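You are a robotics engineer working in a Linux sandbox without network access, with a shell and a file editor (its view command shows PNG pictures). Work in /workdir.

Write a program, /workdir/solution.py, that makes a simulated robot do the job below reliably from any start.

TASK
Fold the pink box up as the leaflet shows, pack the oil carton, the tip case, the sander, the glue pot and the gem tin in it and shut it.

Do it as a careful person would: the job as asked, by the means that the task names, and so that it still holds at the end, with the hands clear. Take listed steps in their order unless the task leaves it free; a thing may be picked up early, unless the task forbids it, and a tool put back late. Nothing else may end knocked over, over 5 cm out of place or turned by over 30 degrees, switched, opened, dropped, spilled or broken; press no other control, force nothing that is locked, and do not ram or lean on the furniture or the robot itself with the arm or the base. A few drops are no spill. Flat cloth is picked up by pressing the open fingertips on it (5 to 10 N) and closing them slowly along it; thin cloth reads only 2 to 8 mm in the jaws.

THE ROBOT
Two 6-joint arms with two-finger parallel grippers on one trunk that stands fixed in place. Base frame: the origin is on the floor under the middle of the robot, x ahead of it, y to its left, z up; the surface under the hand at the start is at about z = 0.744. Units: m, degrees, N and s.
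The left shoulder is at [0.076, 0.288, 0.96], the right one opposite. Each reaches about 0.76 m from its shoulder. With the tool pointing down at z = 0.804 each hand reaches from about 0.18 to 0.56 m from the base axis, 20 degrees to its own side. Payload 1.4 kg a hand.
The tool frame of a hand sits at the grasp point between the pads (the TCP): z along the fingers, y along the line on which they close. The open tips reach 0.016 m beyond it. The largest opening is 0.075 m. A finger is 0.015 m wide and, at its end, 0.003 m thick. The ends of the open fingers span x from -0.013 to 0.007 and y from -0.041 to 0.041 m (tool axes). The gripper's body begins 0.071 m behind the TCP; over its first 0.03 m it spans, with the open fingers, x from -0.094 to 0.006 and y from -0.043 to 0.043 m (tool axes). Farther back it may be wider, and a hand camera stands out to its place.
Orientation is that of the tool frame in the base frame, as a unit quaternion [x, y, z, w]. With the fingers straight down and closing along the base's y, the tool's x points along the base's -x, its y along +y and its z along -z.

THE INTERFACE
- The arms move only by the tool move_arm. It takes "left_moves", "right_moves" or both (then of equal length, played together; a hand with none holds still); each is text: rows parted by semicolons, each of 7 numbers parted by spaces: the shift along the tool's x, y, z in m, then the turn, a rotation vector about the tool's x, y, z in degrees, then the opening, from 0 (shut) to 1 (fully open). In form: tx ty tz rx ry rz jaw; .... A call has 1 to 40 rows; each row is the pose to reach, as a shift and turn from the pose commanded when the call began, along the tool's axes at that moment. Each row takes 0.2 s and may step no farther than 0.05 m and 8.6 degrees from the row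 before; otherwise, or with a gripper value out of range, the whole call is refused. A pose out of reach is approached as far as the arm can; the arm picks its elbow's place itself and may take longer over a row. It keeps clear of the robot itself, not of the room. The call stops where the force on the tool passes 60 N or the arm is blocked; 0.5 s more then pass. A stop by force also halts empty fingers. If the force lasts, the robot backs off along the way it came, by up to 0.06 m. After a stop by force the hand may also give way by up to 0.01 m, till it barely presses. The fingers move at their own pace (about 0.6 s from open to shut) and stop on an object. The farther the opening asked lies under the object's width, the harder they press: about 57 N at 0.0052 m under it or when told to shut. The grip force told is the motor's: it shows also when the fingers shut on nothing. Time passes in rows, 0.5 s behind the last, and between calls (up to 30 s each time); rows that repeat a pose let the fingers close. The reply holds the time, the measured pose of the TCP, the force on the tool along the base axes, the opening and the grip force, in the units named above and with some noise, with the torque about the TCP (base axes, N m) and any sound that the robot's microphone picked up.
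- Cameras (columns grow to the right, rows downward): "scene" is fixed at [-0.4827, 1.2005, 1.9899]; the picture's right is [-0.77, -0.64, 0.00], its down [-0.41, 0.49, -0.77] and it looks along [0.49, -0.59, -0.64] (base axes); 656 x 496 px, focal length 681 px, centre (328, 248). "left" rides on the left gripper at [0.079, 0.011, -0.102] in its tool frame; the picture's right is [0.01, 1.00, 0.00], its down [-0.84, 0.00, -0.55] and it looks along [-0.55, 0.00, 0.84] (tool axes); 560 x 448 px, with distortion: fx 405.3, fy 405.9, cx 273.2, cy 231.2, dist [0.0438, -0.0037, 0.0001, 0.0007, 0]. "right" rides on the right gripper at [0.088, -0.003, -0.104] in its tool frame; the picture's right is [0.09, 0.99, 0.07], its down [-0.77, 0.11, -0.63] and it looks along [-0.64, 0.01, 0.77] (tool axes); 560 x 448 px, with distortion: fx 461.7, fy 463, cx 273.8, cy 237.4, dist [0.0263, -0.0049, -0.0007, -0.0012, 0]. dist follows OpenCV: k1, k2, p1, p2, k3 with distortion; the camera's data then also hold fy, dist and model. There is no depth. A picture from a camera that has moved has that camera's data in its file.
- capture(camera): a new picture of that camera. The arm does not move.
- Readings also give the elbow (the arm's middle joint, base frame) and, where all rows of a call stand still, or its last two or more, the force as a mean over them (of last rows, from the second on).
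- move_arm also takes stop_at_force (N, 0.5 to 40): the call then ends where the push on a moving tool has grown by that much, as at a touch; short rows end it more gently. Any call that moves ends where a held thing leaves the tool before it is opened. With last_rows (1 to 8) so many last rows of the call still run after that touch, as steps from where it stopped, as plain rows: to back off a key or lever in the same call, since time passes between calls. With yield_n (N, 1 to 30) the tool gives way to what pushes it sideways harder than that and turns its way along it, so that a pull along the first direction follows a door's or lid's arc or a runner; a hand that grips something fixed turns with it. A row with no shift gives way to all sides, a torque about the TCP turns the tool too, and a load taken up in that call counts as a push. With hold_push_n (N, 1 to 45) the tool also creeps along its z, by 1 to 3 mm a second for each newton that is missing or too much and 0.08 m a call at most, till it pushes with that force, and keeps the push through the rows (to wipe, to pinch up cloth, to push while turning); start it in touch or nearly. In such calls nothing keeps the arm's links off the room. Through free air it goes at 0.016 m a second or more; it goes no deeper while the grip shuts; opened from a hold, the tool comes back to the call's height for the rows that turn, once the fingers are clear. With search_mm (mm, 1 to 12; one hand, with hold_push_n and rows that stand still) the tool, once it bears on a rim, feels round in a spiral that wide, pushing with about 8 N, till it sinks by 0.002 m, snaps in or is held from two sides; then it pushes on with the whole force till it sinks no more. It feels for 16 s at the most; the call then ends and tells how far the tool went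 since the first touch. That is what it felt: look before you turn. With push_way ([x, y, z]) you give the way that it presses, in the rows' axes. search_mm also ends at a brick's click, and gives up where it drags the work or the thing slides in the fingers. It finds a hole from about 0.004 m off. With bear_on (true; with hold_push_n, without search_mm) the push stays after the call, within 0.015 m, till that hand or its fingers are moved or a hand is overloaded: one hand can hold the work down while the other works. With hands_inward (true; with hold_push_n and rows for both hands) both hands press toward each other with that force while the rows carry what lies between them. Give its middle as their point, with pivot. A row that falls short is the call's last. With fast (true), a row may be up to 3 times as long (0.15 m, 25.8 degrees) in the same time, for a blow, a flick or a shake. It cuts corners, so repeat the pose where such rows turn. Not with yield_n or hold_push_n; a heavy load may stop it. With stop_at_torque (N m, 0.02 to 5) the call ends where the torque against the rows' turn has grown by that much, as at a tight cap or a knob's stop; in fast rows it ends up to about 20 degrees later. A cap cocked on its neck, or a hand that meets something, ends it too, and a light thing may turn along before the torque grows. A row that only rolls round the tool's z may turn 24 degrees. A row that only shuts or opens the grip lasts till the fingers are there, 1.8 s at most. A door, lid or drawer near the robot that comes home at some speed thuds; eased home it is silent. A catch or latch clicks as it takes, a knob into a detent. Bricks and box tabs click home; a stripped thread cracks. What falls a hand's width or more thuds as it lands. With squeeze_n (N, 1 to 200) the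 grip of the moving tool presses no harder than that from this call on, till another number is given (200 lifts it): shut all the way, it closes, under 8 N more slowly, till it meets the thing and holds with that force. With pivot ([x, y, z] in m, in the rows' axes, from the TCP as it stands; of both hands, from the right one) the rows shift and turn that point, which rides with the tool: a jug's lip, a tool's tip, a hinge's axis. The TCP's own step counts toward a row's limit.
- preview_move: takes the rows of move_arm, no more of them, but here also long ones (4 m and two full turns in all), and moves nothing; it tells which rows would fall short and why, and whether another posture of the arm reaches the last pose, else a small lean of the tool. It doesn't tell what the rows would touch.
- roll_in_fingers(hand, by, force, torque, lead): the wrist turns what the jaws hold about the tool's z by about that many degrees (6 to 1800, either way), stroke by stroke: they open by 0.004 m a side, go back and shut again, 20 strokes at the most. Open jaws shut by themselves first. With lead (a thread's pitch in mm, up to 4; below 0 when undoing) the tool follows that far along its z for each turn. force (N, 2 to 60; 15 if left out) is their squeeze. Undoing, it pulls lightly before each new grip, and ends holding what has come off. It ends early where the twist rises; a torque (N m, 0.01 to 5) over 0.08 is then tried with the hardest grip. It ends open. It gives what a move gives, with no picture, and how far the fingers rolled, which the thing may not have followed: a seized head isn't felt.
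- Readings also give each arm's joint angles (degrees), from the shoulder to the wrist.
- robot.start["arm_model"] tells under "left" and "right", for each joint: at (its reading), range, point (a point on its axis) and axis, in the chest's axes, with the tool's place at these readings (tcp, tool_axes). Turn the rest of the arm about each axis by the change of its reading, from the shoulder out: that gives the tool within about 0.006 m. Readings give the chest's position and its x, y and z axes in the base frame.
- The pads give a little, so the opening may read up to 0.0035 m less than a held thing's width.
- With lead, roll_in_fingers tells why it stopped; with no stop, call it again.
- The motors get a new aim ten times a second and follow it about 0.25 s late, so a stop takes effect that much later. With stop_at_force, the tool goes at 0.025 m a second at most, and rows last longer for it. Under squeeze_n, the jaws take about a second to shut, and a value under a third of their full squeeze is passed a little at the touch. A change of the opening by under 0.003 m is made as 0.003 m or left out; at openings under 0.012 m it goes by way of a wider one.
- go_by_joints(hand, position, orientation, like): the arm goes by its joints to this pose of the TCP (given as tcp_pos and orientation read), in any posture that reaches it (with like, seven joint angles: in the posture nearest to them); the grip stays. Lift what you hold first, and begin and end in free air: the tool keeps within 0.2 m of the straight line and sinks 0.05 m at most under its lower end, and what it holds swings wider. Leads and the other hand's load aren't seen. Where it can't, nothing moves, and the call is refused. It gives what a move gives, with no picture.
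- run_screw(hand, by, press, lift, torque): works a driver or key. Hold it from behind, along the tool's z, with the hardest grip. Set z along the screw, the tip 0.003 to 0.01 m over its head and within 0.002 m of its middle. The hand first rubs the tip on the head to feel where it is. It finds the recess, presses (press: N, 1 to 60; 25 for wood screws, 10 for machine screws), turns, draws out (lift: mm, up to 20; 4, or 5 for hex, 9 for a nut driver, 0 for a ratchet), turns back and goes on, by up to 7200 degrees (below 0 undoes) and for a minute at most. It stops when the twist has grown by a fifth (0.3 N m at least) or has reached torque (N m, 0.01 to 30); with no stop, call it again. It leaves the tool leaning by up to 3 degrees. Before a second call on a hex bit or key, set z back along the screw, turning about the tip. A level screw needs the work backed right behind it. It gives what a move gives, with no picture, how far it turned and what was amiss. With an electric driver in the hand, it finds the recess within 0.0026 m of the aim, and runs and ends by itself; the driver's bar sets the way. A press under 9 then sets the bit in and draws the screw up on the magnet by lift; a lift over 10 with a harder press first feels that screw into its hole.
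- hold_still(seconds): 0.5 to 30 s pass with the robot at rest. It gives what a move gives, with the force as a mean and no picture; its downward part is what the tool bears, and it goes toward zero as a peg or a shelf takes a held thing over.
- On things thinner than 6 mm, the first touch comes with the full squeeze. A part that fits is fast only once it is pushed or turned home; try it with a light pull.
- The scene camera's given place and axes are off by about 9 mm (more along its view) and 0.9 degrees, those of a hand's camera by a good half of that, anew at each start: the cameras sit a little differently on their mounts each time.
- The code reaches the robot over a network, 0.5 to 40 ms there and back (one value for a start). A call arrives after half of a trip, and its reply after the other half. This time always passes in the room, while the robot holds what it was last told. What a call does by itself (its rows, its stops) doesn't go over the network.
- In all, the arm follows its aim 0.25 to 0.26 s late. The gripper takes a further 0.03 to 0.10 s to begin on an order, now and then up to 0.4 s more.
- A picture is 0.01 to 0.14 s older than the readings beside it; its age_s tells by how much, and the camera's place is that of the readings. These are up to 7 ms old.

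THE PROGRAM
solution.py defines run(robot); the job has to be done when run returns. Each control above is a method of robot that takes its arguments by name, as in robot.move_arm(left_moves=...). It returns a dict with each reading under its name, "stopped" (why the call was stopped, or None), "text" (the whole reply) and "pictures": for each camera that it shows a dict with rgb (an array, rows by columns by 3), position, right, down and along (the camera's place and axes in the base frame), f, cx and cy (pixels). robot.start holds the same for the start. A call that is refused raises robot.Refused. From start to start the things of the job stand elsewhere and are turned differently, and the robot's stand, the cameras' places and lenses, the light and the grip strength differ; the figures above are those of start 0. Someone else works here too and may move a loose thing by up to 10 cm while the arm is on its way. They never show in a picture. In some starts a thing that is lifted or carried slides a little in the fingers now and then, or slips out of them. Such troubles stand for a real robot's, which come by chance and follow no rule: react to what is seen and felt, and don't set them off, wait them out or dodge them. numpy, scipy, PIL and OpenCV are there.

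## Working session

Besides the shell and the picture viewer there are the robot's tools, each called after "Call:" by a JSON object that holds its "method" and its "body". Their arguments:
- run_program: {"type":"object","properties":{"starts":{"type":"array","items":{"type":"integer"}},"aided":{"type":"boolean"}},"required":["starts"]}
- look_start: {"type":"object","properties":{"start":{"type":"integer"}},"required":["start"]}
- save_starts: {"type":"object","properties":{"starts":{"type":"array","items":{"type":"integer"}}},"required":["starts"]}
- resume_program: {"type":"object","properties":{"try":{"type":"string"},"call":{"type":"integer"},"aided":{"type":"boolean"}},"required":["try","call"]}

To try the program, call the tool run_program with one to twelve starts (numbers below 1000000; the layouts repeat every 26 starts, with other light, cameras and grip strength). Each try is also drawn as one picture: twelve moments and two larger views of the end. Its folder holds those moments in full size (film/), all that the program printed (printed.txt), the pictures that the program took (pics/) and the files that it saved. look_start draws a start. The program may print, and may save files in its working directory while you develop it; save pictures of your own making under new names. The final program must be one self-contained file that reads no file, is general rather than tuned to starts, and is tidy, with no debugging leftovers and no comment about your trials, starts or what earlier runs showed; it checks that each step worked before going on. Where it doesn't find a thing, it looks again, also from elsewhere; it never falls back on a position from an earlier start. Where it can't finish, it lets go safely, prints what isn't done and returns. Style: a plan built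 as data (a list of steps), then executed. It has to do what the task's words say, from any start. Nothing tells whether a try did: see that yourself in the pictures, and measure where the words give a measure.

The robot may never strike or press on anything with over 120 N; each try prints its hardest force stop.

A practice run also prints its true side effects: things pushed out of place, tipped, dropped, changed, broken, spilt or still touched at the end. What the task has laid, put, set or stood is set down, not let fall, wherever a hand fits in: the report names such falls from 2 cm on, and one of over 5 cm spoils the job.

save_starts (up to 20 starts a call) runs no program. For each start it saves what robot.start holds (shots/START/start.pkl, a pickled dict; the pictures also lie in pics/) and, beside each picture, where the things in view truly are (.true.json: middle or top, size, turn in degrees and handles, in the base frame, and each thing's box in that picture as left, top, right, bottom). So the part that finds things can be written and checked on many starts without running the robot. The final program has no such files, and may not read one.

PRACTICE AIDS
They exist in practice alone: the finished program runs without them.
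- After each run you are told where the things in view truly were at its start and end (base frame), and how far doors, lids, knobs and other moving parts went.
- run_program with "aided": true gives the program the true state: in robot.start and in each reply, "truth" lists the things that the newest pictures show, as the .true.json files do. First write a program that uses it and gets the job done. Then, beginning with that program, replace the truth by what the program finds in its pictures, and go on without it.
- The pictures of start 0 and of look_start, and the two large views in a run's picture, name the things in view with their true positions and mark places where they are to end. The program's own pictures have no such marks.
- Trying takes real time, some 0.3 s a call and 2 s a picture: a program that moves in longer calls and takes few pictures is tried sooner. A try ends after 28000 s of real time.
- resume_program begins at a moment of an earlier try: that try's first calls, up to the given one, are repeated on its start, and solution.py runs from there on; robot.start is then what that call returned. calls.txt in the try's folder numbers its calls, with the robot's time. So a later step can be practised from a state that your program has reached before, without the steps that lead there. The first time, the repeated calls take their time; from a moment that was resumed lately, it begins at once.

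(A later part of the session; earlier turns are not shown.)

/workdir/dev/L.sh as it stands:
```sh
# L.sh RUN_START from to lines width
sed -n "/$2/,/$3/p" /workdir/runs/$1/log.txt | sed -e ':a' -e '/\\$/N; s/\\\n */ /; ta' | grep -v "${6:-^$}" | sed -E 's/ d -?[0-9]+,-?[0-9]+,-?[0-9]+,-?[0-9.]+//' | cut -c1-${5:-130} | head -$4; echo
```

```bash
cd /workdir && cat src/a_head.py src/b_arm.py src/c_rig.py src/z_run.py
```

```text
"""Fold the pink mailer box as its leaflet shows, pack the five goods and shut the lid."""
import re
from contextlib import contextmanager, suppress
from copy import copy
from dataclasses import dataclass, field, replace
from functools import cached_property, partial
from itertools import cycle, islice, repeat

import cv2
import numpy as np
from scipy.linalg import block_diag
from scipy.ndimage import map_coordinates
from scipy.optimize import approx_fprime, least_squares
from scipy.spatial.transform import Rotation

HANDS = ("left", "right")
OTHER = {"left": "right", "right": "left"}
SIGN = {"left": 1, "right": -1}
X, Y, Z = np.eye(3)
DOWN = np.diag([-1.0, 1.0, -1.0])
TIP = np.array([-0.003, 0.0, 0.016])  # middle of the fingertips, tool axes
OPENING = 0.075
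TABLE = 0.744  # nominal height; the cameras measure it


class Failed(Exception):
    """A step could not be brought to its end."""


def rot(axis, degrees):
    """Rotation matrix about a unit axis; an array of angles gives a stack of them."""
    a = np.radians(np.asarray(degrees, float))[..., None, None]
    k = np.cross(np.eye(3), axis)
    return np.eye(3) + np.sin(a) * k + (1 - np.cos(a)) * (k @ k)


def rotvec(matrix):
    return Rotation.from_matrix(matrix).as_rotvec()


def unrotvec(vector):
    return Rotation.from_rotvec(vector).as_matrix()


def unit(vectors):
    return vectors / (np.linalg.norm(vectors, axis=-1, keepdims=True) + 1e-12)


def grid(*ranges):
    """Every combination of the ranges' values, as one flat array for each range."""
    return [values.ravel() for values in np.meshgrid(*ranges, indexing="ij")]


def wrap(degrees, period=360):
    return (degrees + period / 2) % period - period / 2


def heading(vector):
    return np.degrees(np.arctan2(vector[1], vector[0]))


def attitude(azimuth, tilt, roll=0):
    """Tool axes with the fingers tilted from straight down toward an azimuth, then rolled."""
    return rot(Z, azimuth) @ rot(Y, -np.asarray(tilt)) @ rot(Z, roll) @ DOWN


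class Arm:
    """Kinematics and joint springs of one arm."""

    JOINTS = [0, 1, 3, 4, 5, 6]
    SQUARE = np.array([0.0, 0.0, 90.0, 0.0, 90.0, 0.0])  # upper arm upright, the rest level
    STIFFNESS = np.array([80.0, 80.0, 80.0, 10.0, 10.0, 10.0])  # N m / rad

    # Balls (mm) that fill a finger (tool x, z, radius), the gripper (tool x, y, z, radius)
    # and the arm (link, ahead of and above the wrist in the square posture, radius).
    FINGER = np.array([(2, 13, 3), (-7, 13, 3), (2, 0, 4), (-16, 0, 4), (0, -14, 6), (-26, -14, 6),
                       (-2, -29, 8), (-20, -29, 8), (-38, -29, 8), (-5, -44, 11), (-30, -44, 11),
                       (-58, -46, 11), (-82, -56, 11)]) / 1000
    GRIPPER = np.array([(x, y, -66, 18) for x in (-8, -42, -76) for y in (-28, 28)]
                       + [(-44, 0, z, 31) for z in (-95, -130, -165)]
                       + [(20, 0, -110, 10), (50, 0, -110, 10), (90, 0, -113, 22)]) / 1000
    LINKS = [(3, 74, 55, 38), (3, 30, 40, 28), (2, 0, 0, 40), (2, -60, 0, 32), (2, -110, 0, 32),
             (2, -160, 0, 32), (2, -210, -10, 40), (2, -245, -60, 60)]
    RADII = np.r_[FINGER[:, 2], FINGER[:, 2], GRIPPER[:, 3], np.array(LINKS)[:, 3] / 1000]
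    FINGERS = 2 * len(FINGER)
    GROUPS = np.split(np.arange(len(RADII)), [13, 26, 32, 35, 38, 41])  # balls that make one convex part

    def __init__(self, start, hand):
        model = start["arm_model"][hand]
        chest, origin = np.array(start["chest axes"]), np.array(start["chest position"])
        self.shift = np.zeros(3)  # where the arm truly stands, from where the model has it
        self.zero = np.array(model["at"])[self.JOINTS]
        self.limits = np.array(model["range"])[self.JOINTS]
        self.points = np.array(model["point"])[self.JOINTS] @ chest + origin
        axes = np.array(model["axis"])[self.JOINTS] @ chest
        self.axes = axes / np.linalg.norm(axes, axis=1)[:, None]
        self.tcp = np.array(model["tcp"]) @ chest + origin
        self.tool = unrotvec(rotvec((np.array(model["tool_axes"]) @ chest).T))
        links, shifts = self.links(self.SQUARE)
        self.tcp, self.tool = self.forward(self.SQUARE)
        self.points = np.einsum("kij,kj->ki", links, self.points) + shifts
        self.axes = np.round(np.einsum("kij,kj->ki", links, self.axes))
        self.zero = self.SQUARE

    def links(self, q):
        """Turn and shift of each link from where it is in the square posture."""
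        turn, shift, turns, shifts = np.eye(3), self.shift, [], []
        for k, (point, axis) in enumerate(zip(self.points, self.axes)):
            after = turn @ rot(axis, q[..., k] - self.zero[k])
            turn, shift = after, shift + (turn - after) @ point
            turns.append(turn)
            shifts.append(shift)
        return np.stack(turns, -3), np.stack(shifts, -2)

    def forward(self, q):
        turns, shifts = self.links(q)
        return turns[..., 5, :, :] @ self.tcp + shifts[..., 5, :], turns[..., 5, :, :] @ self.tool

    def inverse(self, tcp, axes):
        """Joint angles for a pose, and the room (degrees) left to the joints' ends."""
        base, shoulder, elbow, wrist, knuckle, flange = self.points
        centre = np.array([knuckle[0], flange[1], flange[2]])
        hand = axes @ self.tool.T
        w = tcp + hand @ (centre - self.tcp) - base - self.shift
        yaw = np.degrees(np.arctan2(w[..., 1], w[..., 0]))
        hand = rot(Z, -yaw) @ hand
        pitch = np.arctan2(-hand[..., 2, 0], hand[..., 0, 0])
        swing = np.degrees(np.arcsin(np.clip(hand[..., 1, 0], -1, 1)))
        rest = rot(Z, -swing) @ rot(Y, -np.degrees(pitch)) @ hand
        roll = np.degrees(np.arctan2(rest[..., 2, 1], rest[..., 1, 1]))
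        fore, last = elbow - wrist, centre[0] - wrist[0]
        a, b = elbow[2] - shoulder[2], np.hypot(fore[0], fore[2])
        out = np.hypot(w[..., 0], w[..., 1]) - last * np.cos(pitch) - (shoulder - base)[0]
        up = w[..., 2] + last * np.sin(pitch) - (shoulder - base)[2]
        cosine = (out ** 2 + up ** 2 - a * a - b * b) / (2 * a * b)
        bend = np.arccos(np.clip(cosine, -1, 1))
        q1 = np.degrees(np.arctan2(out, up) - np.arctan2(b * np.sin(bend), a + b * np.cos(bend)))
        q2 = np.degrees(bend + np.arctan2(-fore[2], -fore[0]))
        q = np.stack([yaw * self.axes[0, 2], q1, q2, np.degrees(pitch) - q1 - q2 + 90,
                      90 + swing * self.axes[4, 2], roll * self.axes[5, 0]], -1)
        room = np.minimum(q - self.limits[:, 0], self.limits[:, 1] - q).min(-1)
        return q, np.minimum(room, np.degrees(bend) - 15 - 100 * np.maximum(cosine - 1, 0))

    def hinges(self, q):
        """Axis of each joint and a point on it."""
        turns, shifts = self.links(q)
        return (np.einsum("...kij,kj->...ki", turns, self.axes),
                np.einsum("...kij,kj->...ki", turns, self.points) + shifts)

    def strain(self, q, point, force):
        """How far (degrees) the joints' aims must lead for the point to push with this force.

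        The lead is limited, since the robot takes a very long one for a blocked arm."""
        axes, points = self.hinges(q)
        levers = np.cross(axes, point[..., None, :] - points)
        turns = np.einsum("...ki,...i->...k", levers, force) / self.STIFFNESS
        lead = np.linalg.norm(np.einsum("...ki,...k->...i", levers, turns), axis=-1, keepdims=True)
        return np.degrees(turns / np.maximum(lead / 0.205, 1))

    def sag(self, q):
        """How far (degrees) the hand's weight bends the joints beyond their readings."""
        tcp, axes = self.forward(q)
        return 0.085 * self.strain(q, tcp + axes @ [-0.03, 0, -0.12], -13 * Z)

    def led(self, aim):
        """Joint angles to command for an aim, with some lead to spare."""
        q = self.inverse(*aim.pose)[0]
        return np.clip(q + self.strain(q, aim.at, 1.1 * aim.force), self.limits[:, 0] + 0.5, self.limits[:, 1] - 0.5)

    def balls(self, q, jaw):
        """Middles of the balls that fill fingers, gripper and forearm."""
        turns, shifts = self.links(q)
        x, z, radius = self.FINGER.T
        hand = np.vstack([np.c_[x, side * (jaw * OPENING / 2 + radius - 0.001), z] for side in (1, -1)]
                         + [self.GRIPPER[:, :3]]) @ self.tool.T + self.tcp
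        parts = [(5, hand)] + [(k, self.points[3] + np.array([[ahead, 0, above]]) / 1000)
                               for k, ahead, above, _ in self.LINKS]
        return np.concatenate([points @ np.swapaxes(turns[..., k, :, :], -1, -2) + shifts[..., k, None, :]
                               for k, points in parts], -2)
@dataclass
class Aim:
    """Where a point of the tool is to be, and the force with which it is to push there.

    While a move is being chosen, places and axes are stacks: one entry for each candidate."""

    at: np.ndarray
    axes: np.ndarray
    jaw: float = 0.0
    force: np.ndarray = field(default_factory=lambda: np.zeros(3))
    point: np.ndarray = field(default_factory=TIP.copy)

    def about(self, point):
        return replace(self, at=self.at + self.axes @ (point - self.point), point=point)

    def shifted(self, by):
        return replace(self, at=self.at + by, force=np.zeros(3))

    def carried(self, old, new):
        """The same aim at a box that has since been moved."""
        turn = rot(Z, new.turn - old.turn)
        return replace(self, at=new.origin + (self.at - old.origin) @ turn.T, axes=turn @ self.axes)

    def pick(self, index):
        return replace(self, at=self.at[index] if self.at.ndim > 1 else self.at, axes=self.axes[index])

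    @property
    def pose(self):
        return self.at - self.axes @ self.point, self.axes


class Rig:
    """Both arms, commanded by aims in the base frame."""

    FRICTION = np.array([0.1, 0.5, 0.25, 0.3, 0.2, 0.3])  # degrees by which a joint trails

    def __init__(self, robot):
        self.robot, self.reply = robot, robot.start
        self.arm = {h: Arm(robot.start, h) for h in HANDS}
        self.offset = {h: np.zeros(6) for h in HANDS}  # true joint angles less their readings
        self.sent = {h: self.reading(h) for h in HANDS}
        self.lead = {h: np.zeros(6) for h in HANDS}
        self.aim = {h: Aim(self.where(h), self.axes(h), 1.0) for h in HANDS}
        self.squeeze, self.clicks = 200, 0
        self.adrift = False  # after a stop, the poses that the robot counts from are known only roughly

    def reading(self, hand):
        return (np.array(self.reply[hand + "_tcp_pos"]),
                Rotation.from_quat(self.reply[hand + "_orientation"]).as_matrix())

    def joints(self, hand):
        arm, (tcp, axes) = self.arm[hand], self.reading(hand)
        q = arm.inverse(tcp + arm.shift, axes)[0]
        return q + arm.sag(q)

    def axes(self, hand):
        return self.arm[hand].forward(self.joints(hand) + self.offset[hand])[1]

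    def where(self, hand, point=TIP):
        tcp, axes = self.arm[hand].forward(self.joints(hand) + self.offset[hand])
        return tcp + axes @ point

    def gap(self, hand):
        return self.reply[hand + "_gripper_width"]

    def course(self, hand, first, last, rows):
        """Poses to command on the straight way between two aims."""
        arm, first = self.arm[hand], first.about(last.point)
        s = np.linspace(0, 1, rows + 1)[:, None]
        at = first.at + s * (last.at - first.at)
        axes = first.axes @ unrotvec(s * rotvec(first.axes.T @ last.axes))
        q = arm.inverse(at - axes @ last.point, axes)[0]
        return self.command(hand, q, arm.strain(q, at, first.force + s * (last.force - first.force)),
                            first.jaw + s[:, 0] * (last.jaw - first.jaw))

    def command(self, hand, q, strain, jaws):
        """Poses to command so that the joints, soft and with friction, pass through these angles."""
        steps, q = np.diff(q, axis=0), (q + strain)[1:]
        for k, step in enumerate(steps):
            self.lead[hand] = np.clip(self.lead[hand] + 2 * step, -self.FRICTION, self.FRICTION)
            q[k] += self.lead[hand]
        return list(zip(*self.commanded(hand, q), jaws[1:]))

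    def commanded(self, hand, q):
        """The pose to ask for, so that the joints' aims are truly these angles."""
        arm = self.arm[hand]
        q = q - arm.sag(q) - self.offset[hand]
        tcp, axes = arm.forward(np.clip(q, arm.limits[:, 0] + 0.5, arm.limits[:, 1] - 0.5))
        return tcp - arm.shift, axes

    def travel(self, route, aims):
        """Take the arms through rows of joint angles (left, then right) to these aims."""
        if self.adrift:
            self.anchor()
        poses = {h: self.command(h, route[:, HANDS.index(h)], 0, [a.jaw] * len(route)) for h, a in aims.items()}
        self.aim.update(aims)
        self.send(poses)

    def move(self, aims, speed=0.08, rows=1):
        """Take each hand through its aim or list of aims, in at least so many rows for each."""
        ways = {h: a if isinstance(a, list) else [a] for h, a in aims.items()}
        poses = {h: [] for h in ways}
        for k in range(max(map(len, ways.values()))):
            ends = {h: way[min(k, len(way) - 1)] for h, way in ways.items()}
            need = [rows]
            for h, end in ends.items():
                now = self.aim[h].about(end.point)
                need += [np.linalg.norm(end.at - now.at) / (0.2 * speed),
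                         np.degrees(np.linalg.norm(rotvec(now.axes.T @ end.axes))) / 7.5,
                         np.linalg.norm(end.force - now.force) / 5]
            for h, end in ends.items():
                poses[h] += self.course(h, self.aim[h], end, int(np.ceil(max(need))))
                self.aim[h] = end
        self.send(poses)

    def settle(self, hand, aims):
        """Go through these aims, making up in free air for what the joints' friction leaves. Returns the last miss."""
        offset = np.zeros(3)
        for aim in aims:
            offset[2] = 0
            for _ in range(4):
                self.move({hand: replace(aim, at=aim.at + offset)}, 0.04, 3)
                miss = aim.at - self.where(hand, aim.point)
                if aim.force.any() or abs(miss).max() < 0.0025:
                    break
                offset = np.clip(offset + 0.7 * miss, -0.008, 0.008)
        return miss

    def insist(self, hand, aims):
        """Go through these aims, pushing harder or softer till the hand truly gets to each.

        What it needs more along one aim's push, it needs along the next one's too."""
        extra, most = np.zeros(3), np.array([5, 5, 15])
        for before, aim in zip(aims[:1] + aims, aims):
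            extra = np.clip(extra @ unit(before.force) * unit(aim.force), -most, most)
            for _ in range(9):
                self.move({hand: replace(aim, force=aim.force + extra)}, 0.06, 3)
                miss = aim.at - self.where(hand, aim.point)
                extra = np.clip(extra + miss * [150, 150, 300 if miss[2] < 0 else 150], -most, most)
                if abs(miss).max() < 0.004:
                    break

    def spell(self, hand, poses):
        """Rows of text for poses; the rotation vectors run on smoothly beyond half a turn."""
        (origin, axes), last, rows = self.sent[hand], np.zeros(3), []
        for place, turned, jaw in poses:
            turn = np.degrees(rotvec(axes.T @ turned))
            last = min(turn, turn - 360 * turn / max(np.linalg.norm(turn), 1e-9), key=lambda t: np.linalg.norm(t - last))
            rows.append(" ".join(f"{v:.5f}" for v in (*(place - origin) @ axes, *last, jaw)))
        return "; ".join(rows)

    def allows(self, route, ways):
        """Whether the robot's own check lets the arms take this route and then these ways."""
        moves = {}
        for h, way in ways.items():
            q = [*route[np.linspace(1, len(route) - 1, 14).astype(int), HANDS.index(h)], *map(self.arm[h].led, way)]
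            moves[h + "_moves"] = self.spell(h, [(*self.commanded(h, row), way[0].jaw) for row in q])
        try:
            return "fall short" not in self.robot.preview_move(**moves)["text"]
        except self.robot.Refused:
            return False

    def send(self, poses):
        """Play commanded poses, split so that no row and no call is too long."""
        count = max(map(len, poses.values()))
        rows, before = [], dict(self.sent)
        for row in zip(*(poses.get(h, [(*self.sent[h], self.aim[h].jaw)] * count) for h in HANDS)):
            row = dict(zip(HANDS, row))
            steps = {h: (p - before[h][0], rotvec(before[h][1].T @ r)) for h, (p, r, _) in row.items()}
            parts = 1 + int(max(max(np.linalg.norm(d) / 0.049, np.degrees(np.linalg.norm(t)) / 8.4)
                                for d, t in steps.values()))
            for s in np.arange(1, parts + 1) / parts:
                rows.append({h: (before[h][0] + s * d, before[h][1] @ unrotvec(s * t), row[h][2])
                             for h, (d, t) in steps.items()})
            before = row
        for k in range(0, len(rows), 40):
            moves = {h + "_moves": self.spell(h, [row[h] for row in rows[k:k + 40]]) for h in HANDS}
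            self.reply = self.robot.move_arm(**moves, squeeze_n=self.squeeze)
            self.sent = {h: pose[:2] for h, pose in rows[k:k + 40][-1].items()}
            self.clicks += self.reply["text"].count("click")
            if self.reply["stopped"] or "out of reach" in self.reply["text"]:
                return self.carry_on(rows[k:])

    def carry_on(self, rows):
        """After a call that ended early: go on if only the card has left the fingers."""
        why = self.reply["stopped"] or "a pose was out of reach"
        harmless = re.search(r"row (\d+).*left the tool", why)
        self.sent, self.adrift = {h: self.reading(h) for h in HANDS}, True
        if not harmless:
            self.relax()
            raise Failed(why)
        self.send({h: [row[h] for row in rows[int(harmless[1]) - 1:]] for h in HANDS})

    def anchor(self):
        """Command the last poses outright."""
        with suppress(self.robot.Refused):
            for h, (place, axes) in self.sent.items():
                self.reply = self.robot.go_by_joints(hand=h, position=place.tolist(), like=self.reply[h + "_joint angles"],
                                                     orientation=Rotation.from_matrix(axes).as_quat().tolist())
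            self.adrift = False

    def relax(self):
        """Command both hands to where they are."""
        self.sent = {h: self.reading(h) for h in HANDS}
        self.aim = {h: Aim(self.where(h), self.axes(h), min(self.gap(h) / OPENING, 1)) for h in HANDS}
        self.anchor()

    def wait(self, seconds):
        self.reply = self.robot.hold_still(seconds=seconds)


@dataclass
class Step:
    """An attempt on a subject; it is repeated until it reports that it has worked."""

    title: str
    attempt: callable
    subject: str
    tries: int = 7


PLAN = [
    Step("find the", survey, "blank"),
    Step("fold up the", fold_sides, "left side and right side", 16),
    *(Step("fold in the", fold_ear, f"{side} {end} ear") for side in HANDS[::-1] for end in ("front", "back")),
    Step("fold and lock the", fold_front, "front wall"),
    Step("raise the", fold_back, "back wall"),
    *(Step("fold in the", fold_wing, f"{side} wing") for side in HANDS),
    Step("fold in the", fold_flap, "flap"),
    *(Step("pack the", pack, name, 16) for name in GOODS),
    Step("shut the", shut_lid, "lid"),
]


def carry_out(job, step):
    job.planner.shunned.clear()
    for _ in range(step.tries):
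        try:
            if step.subject in job.achieved or step.attempt(job, step.subject):
                job.achieved.add(step.subject)
                return True
        except (Failed, job.rig.robot.Refused) as trouble:
            print(f"{step.subject}: {trouble}")
            job.recover(step.subject)
    return False


def run(robot):
    job = Job(robot)
    for number, step in enumerate(PLAN):
        if not carry_out(job, step):
            job.let_go()
            print("Not done:", "; ".join(f"{step.title} {step.subject}" for step in PLAN[number:]))
            return
    print("The box is folded, packed and shut.")
```

```bash
cd /workdir && cat src/e_plan.py; grep -n "enough\|ENOUGH\|\.fit(\|adopt(" src/*.py dev/h.py
```

```text
@dataclass
class Stroke:
    """Candidates for one hand's way: its aims, what each candidate costs, and the panels it may touch."""

    hand: str
    aims: list
    cost: np.ndarray
    touches: tuple = ()
    margin: float = 0.0  # room to leave beyond the usual
    boxes: list = ()  # states of the box to keep clear of, in place of those of the move


def shortfall(room, wanted):
    """Penalty that is 0 with the wanted room, 1 with none, and grows fast beyond."""
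    lack = np.maximum(1 - room / wanted, 0)
    return lack ** 2 + 4 * np.maximum(lack - 0.8, 0)


class Planner:
    """Chooses poses and routes that keep the arms clear of each other, the box and the room."""

    BODY = [Block(np.eye(3), np.zeros(3), np.array(low), np.array(high)) for low, high in (
        ((-0.13, -0.4, 0.86), (0.14, 0.4, 0.93)), ((-0.08, -0.08, 0), (0.08, 0.08, 1.8)),
        ((0, 0.25, 0.92), (0.17, 0.35, 1.05)), ((0, -0.35, 0.92), (0.17, -0.25, 1.05)))]
    USABLE = 6.0  # highest cost of a way that may be taken
    WANTED = np.where(np.arange(len(Arm.RADII)) < Arm.FINGERS, 0.008, 0.02)

    def __init__(self, rig):
        self.rig, self.obstacles, self.table = rig, {}, TABLE
        self.edge = 0, 0  # of the table: how far ahead of the robot it runs, and its slope
        self.shunned = []  # hands and joint angles with which a move has come to grief
        self.random = np.random.default_rng(0)

    def clearance(self, balls, box, touches=()):
        """Free room around each ball."""
        room = balls[..., 2] - self.table
        for name in touches:
            room = np.minimum(room, (box.slab(name) if name in PANELS else self.obstacles[name]).distance(balls))
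        if touches:
            room[..., Arm.RADII < 0.009] = 1
        for block in (*self.BODY, *(b for n, b in self.obstacles.items() if n not in touches),
                      *(box.slab(name) for name in PANELS if name not in touches)):
            room = np.minimum(room, block.distance(balls))
        return room - Arm.RADII

    @staticmethod
    def gap(first, second):
        """Least room between two arms' balls."""
        big = (Arm.RADII > 0.007) | (Arm.RADII < 0.0035)
        a, b, radii = first[..., big, :], second[..., big, :], Arm.RADII[big]
        squares = (a * a).sum(-1)[..., None] + (b * b).sum(-1)[..., None, :] - 2 * a @ np.swapaxes(b, -1, -2)
        return (np.sqrt(np.abs(squares)) - radii[:, None] - radii).min((-1, -2))

    def rate(self, stroke, boxes, keep):
        """The best candidates of a stroke: index, cost, and the balls as they stand and as commanded."""
        arm = self.rig.arm[stroke.hand]
        q, room = map(np.array, zip(*(arm.inverse(*aim.pose) for aim in stroke.aims)))
        cost = stroke.cost + shortfall(room.min(0), 10) + (((q[0] - self.rig.joints(stroke.hand)) / 500) ** 2).sum(1)
        cost += sum(np.exp(-(((q[0] - joints) / 35) ** 2).sum(1)) for hand, joints in self.shunned if hand == stroke.hand)
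        best = np.argsort(cost + 0.3 * self.random.random(len(cost)))[:np.clip((cost < cost.min() + 2).sum(), keep, 800)]
        cost, worst, balls = cost[best], 0, []
        for joints, aim, box in zip(q[:, best], (aim.pick(best) for aim in stroke.aims), stroke.boxes or boxes):
            led = joints + arm.strain(joints, aim.at, aim.force) - self.rig.offset[stroke.hand]
            balls.append([arm.balls(joints, aim.jaw), arm.balls(led, aim.jaw) - arm.shift])
            ends = np.minimum(led - arm.limits[:, 0], arm.limits[:, 1] - led).min(-1)
            body = np.min([block.distance(balls[-1][1]) - Arm.RADII for block in self.BODY], (0, 2))
            near = shortfall(self.clearance(balls[-1][0], box, stroke.touches), self.WANTED + stroke.margin).max(-1)
            worst = np.maximum(worst, near + shortfall(ends, 4) + shortfall(body, 0.03))
        order = np.argsort(cost + worst)[:keep]
        return best[order], (cost + worst)[order], np.moveaxis(np.array(balls, np.float32), 2, 0)[order]

    def ranking(self, boxes, strokes):
        """Costs and ways of the usable pairs of two strokes' candidates, the best first."""
        index, cost, balls = self.rate(strokes[0], boxes, 12)
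        if cost[0] > self.USABLE:
            return
        others, extra, beside = self.rate(strokes[1], boxes, 500)
        total, checked = cost[:, None] + extra + 0.15, set()
        while total.min() < self.USABLE:
            i, k = np.unravel_index(total.argmin(), total.shape)
            if i in checked:
                yield total[i, k], {s.hand: [aim.pick(n) for aim in s.aims] for s, n in zip(strokes, (index[i], others[k]))}
                total[:, k] = np.inf
                total[i] += np.inf if len(index) > 1 else 0
            else:
                gaps = np.array([self.gap(balls[i], other).min(0) for other in beside]) - [0, 0.012]
                total[i] += shortfall(gaps, np.array([0.035, 0.018])).max(-1) - 0.15
                checked.add(i)

    def overhang(self, places, least=0.064):
        """Penalty for the box's middle near the table's edge."""
        return shortfall(places[..., 0] - self.edge[0] - self.edge[1] * places[..., 1] - least, 0.03)

    def crowding(self, box, poses):
        """Penalty for the box at poses (x, y, heading) near other things."""
        places = np.concatenate([poses[..., :2], np.full_like(poses[..., :1], box.origin[2])], -1)
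        rim = (box.rim - box.origin) @ rot(Z, box.turn - poses[..., 2]) + places[..., None, :]
        room = np.min([block.distance(rim).min(-1) for block in self.obstacles.values()], 0)
        return shortfall(room, 0.03)

    def path(self, box, goal):
        """States of the box on a free way over the table, and how much worse that is than its ends."""
        ends = np.array([[*b.origin[:2], b.turn] for b in (box, goal)])
        s = np.linspace(0, 1, 9)[:, None]
        bulges = np.c_[tuple(grid((0, -0.03, 0.03, -0.06), (0, -0.03, 0.03), (0, -12, 12)))]
        poses = ends[0] + s * (ends[1] - ends[0]) + 4 * s * (1 - s) * bulges[:, None]
        bad = self.crowding(box, poses) + self.overhang(poses, 0.025)
        price = bad.max(1) - bad[:, [0, -1]].max(1)
        best = np.argmin(price + np.abs(bulges) @ [2, 2, 0.005])
        return [box.moved(*pose) for pose in poses[best]], price[best]

    def stations(self, box, wish):
        """Free places for the box, spreading out from the wished one. It can be turned only by a standing side."""
        turns = range(-60, 81, 10) if box.standing else [box.turn]
        poses = np.c_[tuple(grid(np.arange(0.3, 0.53, 0.02), np.arange(0, 0.31, 0.02), turns))]
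        bad, scale = self.crowding(box, poses) + self.overhang(poses), np.array([0.04, 0.07, 20])
        score = np.linalg.norm((poses - wish) / scale, axis=1) + 4 * bad + 100 * (bad > 0.7)
        for _ in range(60):
            best = np.argmin(score)
            if score[best] < 100 and self.path(box, box.moved(*poses[best]))[1] < 1.5:
                yield box.moved(*poses[best])
            score += 3 * np.exp(-(((poses - poses[best]) / scale) ** 2).sum(1))

    def route(self, aims, box):
        """Rows of joint angles that take the hands to these aims through free air."""
        rig = self.rig
        ends = np.array([[rig.arm[h].inverse(*a.get(h, rig.aim[h]).pose)[0] for h in HANDS] for a in ({}, aims)])
        moving = np.ptp(ends, axis=0).max(1, keepdims=True) > 0

        def curve(bulges, count):
            s = np.linspace(0, 1, count)[:, None, None]
            bulge = (1 - s) * bulges[:, :1] + s * bulges[:, 1:]
            return ends[0] + s * (ends[1] - ends[0]) + 4 * s * (1 - s) * bulge

        def price(bulges):
            q = curve(bulges, 26)
            balls = [rig.arm[h].balls(q[:, :, k], max(rig.aim[h].jaw, aims.get(h, rig.aim[h]).jaw))
                     for k, h in enumerate(HANDS)]
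            bad = shortfall(self.gap(*balls), 0.04)
            for k, h in enumerate(HANDS):
                if h in aims:
                    low, high = rig.arm[h].limits.T
                    bad += shortfall(np.minimum(q[:, :, k] - low, high - q[:, :, k]).min(-1), 5)
                    bad += shortfall(self.clearance(balls[k], box).min(-1), 0.025)
            return np.maximum(bad - bad[:, [0, -1]].max(1, keepdims=True), 0).sum(1)

        best, spread = np.zeros((1, 2, 2, 6)), 16
        for _ in range(6 if price(best)[0] > 0.02 else 0):
            tries = best + spread * moving * self.random.normal(size=(60, 2, 2, 6)) * np.linspace(0, 1, 60)[:, None, None, None]
            best, spread = tries[[np.argmin(price(tries) + (tries ** 2).sum((1, 2, 3)) / 2e4)]], spread * 0.8
        fine = curve(best, 200)[0]
        way = np.r_[0, np.cumsum((np.abs(np.diff(fine, axis=0)) / [6, 7, 7, 8, 8, 8]).max((1, 2)))]
        eased = (1 - np.cos(np.linspace(0, np.pi, int(way[-1] * 1.2) + 4))) / 2
        return fine[np.minimum(np.searchsorted(way, eased * way[-1]), 199)], price(best)[0]
src/g_eyes.py:15:    ENOUGH = 0.45  # share of the edges that a good fit explains
src/g_eyes.py:137:    def fit(self, views, box, names=(), reaches=(10, 6, 4, 3), shown=(), enough=ENOUGH):
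src/g_eyes.py:176:        if share > enough:
src/j_job.py:49:    def adopt(self, box, share, enough=Eyes.ENOUGH):
src/j_job.py:50:        if share > enough:
src/j_job.py:52:        return share > enough
src/j_job.py:60:        for swing, enough in ((0, 0.7), (30, 0.6), (-30, Eyes.ENOUGH)):
src/j_job.py:63:            if self.adopt(*self.eyes.fit(views, box, sorted({*creases, *self.loose}), enough=enough), enough):
src/j_job.py:72:        if not self.adopt(*self.eyes.fit(views, box, sorted({*creases, *self.loose}), (20, 12, 8, 5, 3))):
src/k_fold.py:22:        if not job.adopt(*eyes.fit(close, blank, (), (30, 30, 20, 12, 8, 5, 3, 3), shown)):
```

```bash
cd /workdir && bash dev/L.sh 135_start48 '== back wall' '== end' 60 200; grep -n "def crease_lid" -A48 src/k_fold.py; cat dev/h.py
```

```text
== back wall #444 t665 cpu72
 > raise_back #444
  shift to 380,220 40
  look v145 0.93 (379,222,40) 
  .stand left -,-,3.2,-,-,-,-,-,2.7,-,-,-,-,-,-,-,-,-,-,-,3.0,-,-,- rej0 14s
  glance v148 0.92 (377,219,40) IW=90/88
  look v151 0.93 (375,214,39) WT=90/90 BW=44/? LID=18/18
 > crease_lid #477
  .stand left 0.5,- rej0 0s
  glance v154 0.81 (372,212,39) RBE=89/92 BW=43/44
  !! 485 left hand out of reach, approached as far as the arm can: row 13 (row 13: the arm would meet the robot's body;
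back wall: a pose was out of reach
  look v157 0.63 (337,228,52) LBE=89/92 BW=55/? LID=34/40
  look v160 0.44 (327,204,51) LBE=92/92 BW=49/49
  look v163 0.35 (325,202,51) 
 > crease_lid #508
  shift to 400,180 0
  look v166 0.18 (397,131,-4) tilt14 LID=21/34 FL=0/26
  look v169 0.46 (417,65,88) tilt14 LBE=85/92 RBE=84/91 BW=25/? LID=37/34
  look v172 0.42 (417,66,88) tilt14 BW=26/36
back wall: the box is not to be made out
  look v175 0.13 (399,109,-2) tilt14 LBE=91/92 RBE=89/91 BW=88/36 LID=18/34
  look v178 0.38 (421,61,91) tilt16 RBE=82/91 BW=29/37 LID=29/34
  look v181 0.41 (421,58,90) tilt15 RBE=78/91 BW=26/37 LID=32/33
 > crease_lid #553
  .stand right -,0.4 rej0 0s
  glance v184 0.06 (413,164,7) tilt21 RBE=89/91 BW=50/39 LID=23/34
back wall: the box is not where it was
  look v187 0.04 (389,115,-27) tilt18 BW=78/43 LID=17/36
  look v190 0.34 (451,55,88) tilt18 RBE=86/91 BW=44/43 LID=25/36
  look v193 0.29 (448,43,87) tilt21 RBE=92/91 LID=21/37
 > crease_lid #581
  shift to 380,220 -30
  look v196 0.08 (428,144,-72) tilt21 RBE=89/91
  look v199 0.11 (448,96,-83) tilt21 BW=47/42
  look v202 0.06 (349,-5,53) tilt21 LBE=83/92 BW=43/42 LID=16/37
back wall: the box is not to be made out
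  look v205 0.10 (345,184,-46) tilt21 LBE=91/92 BW=36/42 LID=22/37
  look v208 0.18 (456,86,-91) tilt21 BW=95/42 LID=19/37
  look v211 0.17 (455,83,-89) tilt22 BW=-3/41 LID=12/37
 > crease_lid #627
  .stand right -,0.9 rej0 0s
  glance v214 0.07 (351,240,-33) tilt20 BW=46/40 LID=21/35
back wall: the box is not where it was
  look v217 0.04 (305,158,-9) tilt19 BW=61/39 LID=17/35
  look v220 0.10 (474,109,-136) tilt19 BW=83/39
  look v223 0.12 (455,111,-79) tilt19 BW=-10/39 LID=21/35
 > crease_lid #654
  shift to 440,220 -30
  look v226 0.12 (477,236,-94) tilt39 RBE=93/90 BW=40/39 LID=24/26 FL=0/49
  look v229 0.12 (482,227,-101) tilt39 RBE=88/90 BW=33/39 LID=29/26
  look v232 0.12 (483,225,-100) tilt39 LBE=87/91 BW=30/39 LID=33/26
back wall: the box is not to be made out
  look v235 0.10 (433,119,-67) tilt39 LBE=91/91 BW=91/39 LID=17/26
  look v238 0.12 (504,231,-114) tilt39 LBE=86/91 BW=18/39 LID=23/26
  look v241 0.14 (508,230,-117) tilt39 BW=10/39 LID=28/26
 > crease_lid #701
  .stand right -,1.0 rej0 0s
  glance v244 0.10 (446,222,-24) tilt62 LBE=91/91 BW=43/39 LID=17/24
back wall: the box is not where it was

296:def crease_lid(job):
297-    """Take a wing by its edge and bend the lid with it, so that the lid stays upright."""
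298-    def draft(box, hand):
299-        states = [(55, 40), (55, 65), (52, 88), (50, 48), (50, 48), (50, 48)]
300-        boxes = [box] * 3 + [box.folded({"back wall": wall, "lid": lid}) for wall, lid in states]
301-        grip = Grip(hand + " wing", [(u, SIGN[hand] * 105, 0) for u in (215, 235, 195)], -90 * SIGN[hand], touches=("lid",))
302-        return boxes, [gripping(hand, boxes, grip, [0.6] * 2 + [0] * 5 + [0.4] * 2),
303-                       clamping(OTHER[hand], boxes, front_grip(OTHER[hand]), 8)]
304-
305-    with job.holding(draft, (0.37, 0.1, 0)) as (hand, way, _):
306-        job.rig.move({hand: way[:3]}, rows=4)
307-        job.expect(hand, 0.001, 0.0035, "the fingers missed the wing")
308-        job.rig.move({hand: way[3:6]}, 0.06, 4)
309-        job.rig.wait(4)
310-        job.rig.move({hand: way[6:]}, rows=3)
311-    job.box = job.box.folded({"back wall": 49, "lid": 44})
312-
313-
314-def fold_back(job, name):
315-    if job.box.angles[name] < 25:
316-        raise_back(job)
317-        job.look(name, "lid")
318-    if job.box.angles[name] >= 25:
319-        crease_lid(job)
320-        job.look(name, "lid")
321-    return job.box.angles[name] + job.box.angles["lid"] > 78
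322-
323-
324-def fold_flap(job, name):
325-    roll_tab(job, name, 115, (0.39, 0.1, 5), (-40, 0))
326-    job.look(*BACK, name)
327-    return job.box.angles[name] > 45

# ---------------- dev harness ----------------
import builtins, pickle, time, base64, zlib, traceback
np.set_printoptions(precision=4, suppress=True, linewidth=200)
_f=open('log.txt','w')
def print(*a): builtins.print(*a,file=_f,flush=True)
def S(a,k=1,d=0): return ','.join(('%.'+str(d)+'f')%(x*k) for x in np.ravel(a))
SH={'left side':'LS','right side':'RS','left front ear':'LFE','right front ear':'RFE','left back ear':'LBE','right back ear':'RBE','front wall':'FW','wall top':'WT','inner wall':'IW','back wall':'BW','lid':'LID','left wing':'LW','right wing':'RW','flap':'FL'}
def tname(n): return n.replace('pink box ','').replace('lid wing','wing').replace('lid flap','flap')
class D: patch=''; rej=0; previews=[]; brief=False; state=None; stop=None; verbose=(); snap=(); step=None; job=None; log=[]; states={}; then=None; tries=None
def plain(o):
    if type(o).__name__ in ('Box','Block','Aim','Good'): return ('@',type(o).__name__,{k:plain(getattr(o,k)) for k in o.__dataclass_fields__})
    if isinstance(o,dict): return {k:plain(v) for k,v in o.items()}
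    return o.copy() if isinstance(o,(np.ndarray,set,list)) else o
def fancy(o):
    if isinstance(o,tuple) and len(o)==3 and isinstance(o[0],str) and o[0]=='@': return globals()[o[1]](**fancy(o[2]))
    if isinstance(o,dict): return {k:fancy(v) for k,v in o.items()}
    return o.copy() if isinstance(o,(np.ndarray,set,list)) else o
def getstate(j): return {n:{k:plain(v) for k,v in vars(o).items() if k not in ('rig','eyes','planner','robot','reply','arm','random')} for n,o in dict(j=j,rig=j.rig,eyes=j.eyes,planner=j.planner).items()}
def setstate(j,s):
    for n,o in dict(j=j,rig=j.rig,eyes=j.eyes,planner=j.planner).items(): vars(o).update(fancy(s[n]))
    for h in HANDS: j.rig.arm[h].shift=j.eyes.known[j.eyes.errors(h)][12:15]
class Spy:
    keys=['t','chest position','chest axes']+[h+'_'+k for h in HANDS for k in 'tcp_pos,orientation,contact_force,ft_torque,gripper_width,grip_force,joint angles,elbow'.split(',')]
    def __init__(s,robot): s.r=robot; s.start=dict(robot.start); s.Refused=robot.Refused; s.last=robot.start; s.T={}; s.n=0; s.when={}; s.moved=0; s.see(robot.start)
    def see(s,r):
        for t in r.get('truth',[]): s.T[tname(t['name'])]=t; s.when[tname(t['name'])]=s.n
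    def fresh(s,k): return s.when.get(k,-1)>=s.moved
    def __getattr__(s,n):
        def f(**kw):
            s.n+=1; r=getattr(s.r,n)(**kw)
            if n in ('move_arm','hold_still','go_by_joints'): s.moved=s.n
            s.see(r)
            if n=='capture': D.log.append(dict(n=s.n,h=kw['camera'],pic={k:v for k,v in r['pictures'][kw['camera']].items() if k!='rgb'},truth=r.get('truth'),read={k:v for k,v in s.last.items() if k not in('pictures','truth')},state=getstate(D.job),step=D.step))
            elif n!='preview_move':
                s.last=r
                ex=[l for l in r['text'].split('\n') if l.split(':')[0] not in s.keys and 'joints allow' not in l and 'stops so far' not in l and 'mean force' not in l]
                if ex: print('  !!',s.n,*[e[:110] for e in ex])
            else: D.rej+='fall short' in r['text']; D.previews.append((dict(D.job.rig.sent),kw,r['text']))
            return r
        return f
def wrapm(cls,name):
    def deco(g):
        f=getattr(cls,name); setattr(cls,name,lambda *a,**k: g(f,*a,**k)); return g
    return deco
SEEN={}
def tangles(sp,est=None):
    out=[]
    for k,a in SH.items():
        t=sp.T[k]['now'] if sp.fresh(k) else None; e=est[k] if est else None
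        old=SEEN.get((k,est is None),(0,0))
        if (t is not None and abs(t-old[0])>2.5) or (est and abs(e-old[1])>2.5):
            SEEN[k,est is None]=(old[0] if t is None else t,e); out.append(a+'='+('%.0f/'%e if est else '')+('?' if t is None else '%.0f'%t))
    return ' '.join(out)
@wrapm(Job,'adopt')
def _(f,j,box,share,*a):
    sp=j.rig.robot; t=sp.T.get('pink box'); d=''
    if t and sp.fresh('pink box'): d='d %s,%.1f'%(S(box.origin-t['centre'],1000),wrap(box.turn-t['yaw']-90))+(' tilt%d'%t['tilt'] if t['tilt']>1 else '')
    print('  %s v%d %.2f (%s,%.0f)'%(traceback.extract_stack()[-3].name,len(D.log),share,S(box.origin[:2],1000),box.turn),d,tangles(sp,box.angles)); return f(j,box,share,*a)
@wrapm(Job,'choose')
def _(f,p,boxes,strokes):
    r=f(p,boxes,strokes); D.costs.append(r[0]); return r
D.costs=[]
@wrapm(Job,'stand')
def _(f,j,draft,*a):
    D.costs=[]; D.rej=0; t=time.process_time(); D.move=getattr(draft,'func',draft).__qualname__.split('.')[0]; print(' >',D.move,'#%d'%j.rig.robot.n); r=f(j,draft,*a); print('  .stand',list(r[2] or '-')[0],S(D.costs[:24],1,1).replace('inf','-'),'rej%d'%D.rej,'%.0fs'%(time.process_time()-t)); return r
D.move=None
@wrapm(Job,'shift')
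def _(f,j,goal): print('  shift to',S(goal.origin[:2],1000),'%.0f'%goal.turn); m=D.move; D.move='shift'; f(j,goal); D.move=m
@wrapm(Rig,'move')
def _(f,rig,aims,*a,**k):
    if D.move not in D.verbose: return f(rig,aims,*a,**k)
    W={h:w if isinstance(w,list) else [w] for h,w in aims.items()}; box=D.job.box; B=rot(Z,box.turn); sp=rig.robot
    for i in range(max(map(len,W.values()))):
        f(rig,{h:w[min(i,len(w)-1)] for h,w in W.items()},*a,**k)
        for c in D.snap: sp.capture(camera=list(W)[0] if c=='hand' else c)
        if D.brief: print('    ',S((rig.where(list(W)[0])-rig.aim[list(W)[0]].about(TIP).at)@B,1000),tangles(sp),'\\'); continue
        print('    %d'%sp.n,*['%s %s e%s g%.1f'%(h[0],S((rig.aim[h].about(TIP).at-box.origin)@B,1000),S((rig.where(h,rig.aim[h].point)-rig.aim[h].at)@B,1000),rig.gap(h)*1000) for h in W],tangles(sp))
@wrapm(Rig,'travel')
def _(f,rig,route,aims):
    f(rig,route,aims)
    for h in aims:
        e=rig.where(h)-rig.aim[h].about(TIP).at
        if np.linalg.norm(e)>0.012: print('  off',h,S(e,1000))
_sight=sight
def sight(j,views):
    seen=_sight(j,views); sp=j.rig.robot; o=[]
    for k,g in seen.items():
        t=sp.T.get(k); b=sp.T.get('pink box')
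        o.append(k[:3]+(' %s,%.0f'%(S((g.origin-t['centre'])[:2],1000),0 if g.round else wrap(g.turn-t['yaw'],180)) if t and sp.fresh(k) else ' ('+S(g.origin[:2],1000)+')'))
        if floor_at(j,g.origin)==j.planner.table+CARD: o.append('IN '+S(((g.origin-j.box.origin)@rot(Z,j.box.turn))[:2],1000))
    print('  sight v%d'%len(D.log),*o); return seen
@wrapm(Job,'expect')
def _(f,j,hand,*a):
    if not .0018<j.rig.gap(hand)<.0025: print('    gap %.1f'%(j.rig.gap(hand)*1000),'\\')
    f(j,hand,*a)
@wrapm(Rig,'gap')
def _(f,rig,hand):
    if traceback.extract_stack(limit=3)[0].name in ('crimp_tab','lock_front'): print('    gap %.1f'%(f(rig,hand)*1000),S(rig.where(hand)-rig.aim[hand].at,1000))
    return f(rig,hand)
@wrapm(Rig,'settle')
def _(f,rig,hand,aims,*a):
    r=f(rig,hand,aims,*a); print('    settle',S(rig.aim[hand].at-aims[-1].at,1000),'e',S(-r,1000),'\\'); return r
def mark(j): D.states[j.rig.robot.n]=getstate(j)
@wrapm(Job,'look')
def _(f,j,*a,**k): f(j,*a,**k); mark(j)
def run(robot):
    sp=Spy(robot)
    if D.state:
        n,st,start=pickle.loads(zlib.decompress(base64.b85decode(D.state))); sp.n=n; now=sp.start; sp.start=start
    j=D.job=Job(sp)
    if D.state: j.rig.reply=now; setstate(j,st); exec(D.patch)
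    try:
        for step in PLAN:
            if step.subject==D.stop: break
            if step.subject in j.achieved: continue
            D.step=step.subject; mark(j); print('==',step.subject,'#%d t%.0f cpu%.0f'%(sp.n,sp.last['t'],time.process_time()))
            if not carry_out(j,replace(step,tries=D.tries or step.tries)): print('GAVE UP',step.subject); j.let_go(); D.then=None; break
        mark(j); print('== end #%d t%.0f cpu%.0f'%(sp.n,sp.last['t'],time.process_time()))
        if D.then: D.then(j); mark(j); print('== then #%d'%sp.n)
    except Exception: print(traceback.format_exc()[-700:])
    start={k:({c:{a:b for a,b in p.items() if a!='rgb'} for c,p in v.items()} if k=='pictures' else v) for k,v in sp.start.items() if k!='truth'}
    pickle.dump(dict(previews=D.previews,log=D.log,states=D.states,start=start),open('log.pkl','wb'))
```

```bash
cd /workdir && ls runs | tail -5; for d in runs/135_* runs/123_*; do f=$(find $d -name log.txt | head -1); awk -v d=$d '/^==/{s=$2" "$3} /^  (look|glance) /{n++; if ($3<0.72) {o=o" | "s" "$1" "$3}} END{print substr(d,6), n, substr(o,1,330)}' $f; done
```

```text
135_start48
135_start54
135_start56
135_start64
135_start69
135_start26 61  | left side look 0.70 | left side look 0.70 | left front glance 0.70 | front wall glance 0.68 | left wing glance 0.67 | right wing glance 0.60 | flap #562 glance 0.69 | oil carton glance 0.69
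135_start29 66  | left back glance 0.69 | left back glance 0.70 | left wing glance 0.68 | right wing glance 0.62
135_start31 60 
135_start37 62  | left side glance 0.70 | left side glance 0.70 | left side glance 0.62 | left side glance 0.63 | right front glance 0.71 | left back glance 0.71 | back wall glance 0.64 | right wing glance 0.69
135_start41 66  | left side glance 0.66 | left side glance 0.69 | right front glance 0.69 | right front look 0.68 | right front look 0.66 | right back glance 0.61 | right back look 0.66 | left front glance 0.69 | left back glance 0.61 | left back look 0.65 | front wall glance 0.61 | left wing glance 0.71 | left wing glance 0.64 | right wing gl
135_start48 75  | back wall look 0.63 | back wall look 0.44 | back wall look 0.35 | back wall look 0.18 | back wall look 0.46 | back wall look 0.42 | back wall look 0.13 | back wall look 0.38 | back wall look 0.41 | back wall glance 0.06 | back wall look 0.04 | back wall look 0.34 | back wall look 0.29 | back wall look 0.08 | back wall look 0.
135_start54 60  | left side glance 0.67 | left wing glance 0.70 | left wing glance 0.71
135_start56 66  | left side glance 0.64 | left side glance 0.62
135_start64 61 
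135_start69 62  | left side look 0.71 | right back glance 0.69 | right back glance 0.69 | left front glance 0.71 | left front glance 0.65 | left back glance 0.71 | left back glance 0.70 | front wall glance 0.62 | front wall glance 0.66 | right wing glance 0.58 | flap #582 glance 0.65
123_start28 1 
123_start32 59  | left wing glance 0.68 | right wing glance 0.62 | flap #531 glance 0.68 | glue pot glance 0.68
123_start33 75  | right wing glance 0.70 | lid #743 look 0.67 | lid #743 look 0.61 | lid #743 look 0.29 | lid #743 look 0.70 | lid #743 look 0.36
123_start34 67 
123_start35 79  | back wall glance 0.69 | left wing glance 0.68 | right wing glance 0.69 | lid #790 look 0.68 | lid #790 look 0.64 | lid #790 look 0.26 | lid #790 look 0.18 | lid #790 look 0.11 | lid #790 look 0.25 | lid #790 look 0.21 | lid #790 look 0.24 | lid #790 look 0.70 | lid #790 look 0.70
123_start38 4 
123_start39 30  | left side glance 0.65 | left side glance 0.65 | left side glance 0.64
123_start42 48  | front wall glance 0.68 | front wall look 0.35
123_start45 70  | left side glance 0.70 | left side glance 0.57 | left side glance 0.68 | left side glance 0.62 | left wing glance 0.66 | right wing glance 0.62
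123_start50 60  | left wing glance 0.66
```

```bash
cd /workdir && cat tmp/p1.py; grep -h "out of reach" runs/1[0-3]*/log.txt runs/1[0-3]*/*/log.txt 2>/dev/null | grep '!!' | cut -c1-170
```

```text
import sys; sys.argv=['x']
exec(open('/workdir/dev/V.py').read())
import re
rows=[]
for f in sorted(glob.glob('/workdir/runs/135_*')+glob.glob('/workdir/runs/123_*')+glob.glob('/workdir/runs/118_*')):
    if not os.path.exists(f+'/log.pkl'): continue
    P=pickle.load(open(f+'/log.pkl','rb')); arms={h:Arm(P['start'],h) for h in HANDS}
    for n,(sent,kw,t) in enumerate(P['previews']):
        if len(kw)<2: continue
        Q={}
        for h in HANDS:
            v=np.array([r.split() for r in kw[h+'_moves'].split(';')],float); o,A=sent[h]
            Q[h]=arms[h].inverse(o+v[:,:3]@A.T+arms[h].shift,A@unrotvec(np.radians(v[:,3:6])))[0]
        bad=re.findall(r"(\w+) hand would fall short: row (\d+)[^(]*\(row \d+: ([^;]*); short by ([\d.]+) m and ([\d.]+)",t)
        rows.append((f[-11:],n,Q,bad))
pickle.dump(rows,open('/workdir/tmp/prev.pkl','wb')); print(len(rows))
import collections; print(collections.Counter((b[0],b[2]) for r in rows for b in r[3]))
  !! 638 right hand out of reach, approached as far as the arm can: row 1 (row 1: the arm would meet the other arm; sho
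  !! 210 left hand out of reach, approached as far as the arm can: row 9 (row 9: the arm would meet the other arm; shor
  !! 216 right hand out of reach, approached as far as the arm can: row 1 (row 1: the arm would meet the other arm; sho
  !! 446 left hand out of reach, approached as far as the arm can: row 1 (row 1: the arm can't take that pose from this
  !! 185 left hand out of reach, approached as far as the arm can: row 4 (row 4: the arm would meet the other arm; shor
  !! 191 right hand out of reach, approached as far as the arm can: row 2 (row 2: the arm would meet the other arm; sho
  !! 407 left hand out of reach, approached as far as the arm can: row 5 (row 5: the arm would meet the other arm; shor
  !! 485 left hand out of reach, approached as far as the arm can: row 13 (row 13: the arm would meet the robot's body;
```

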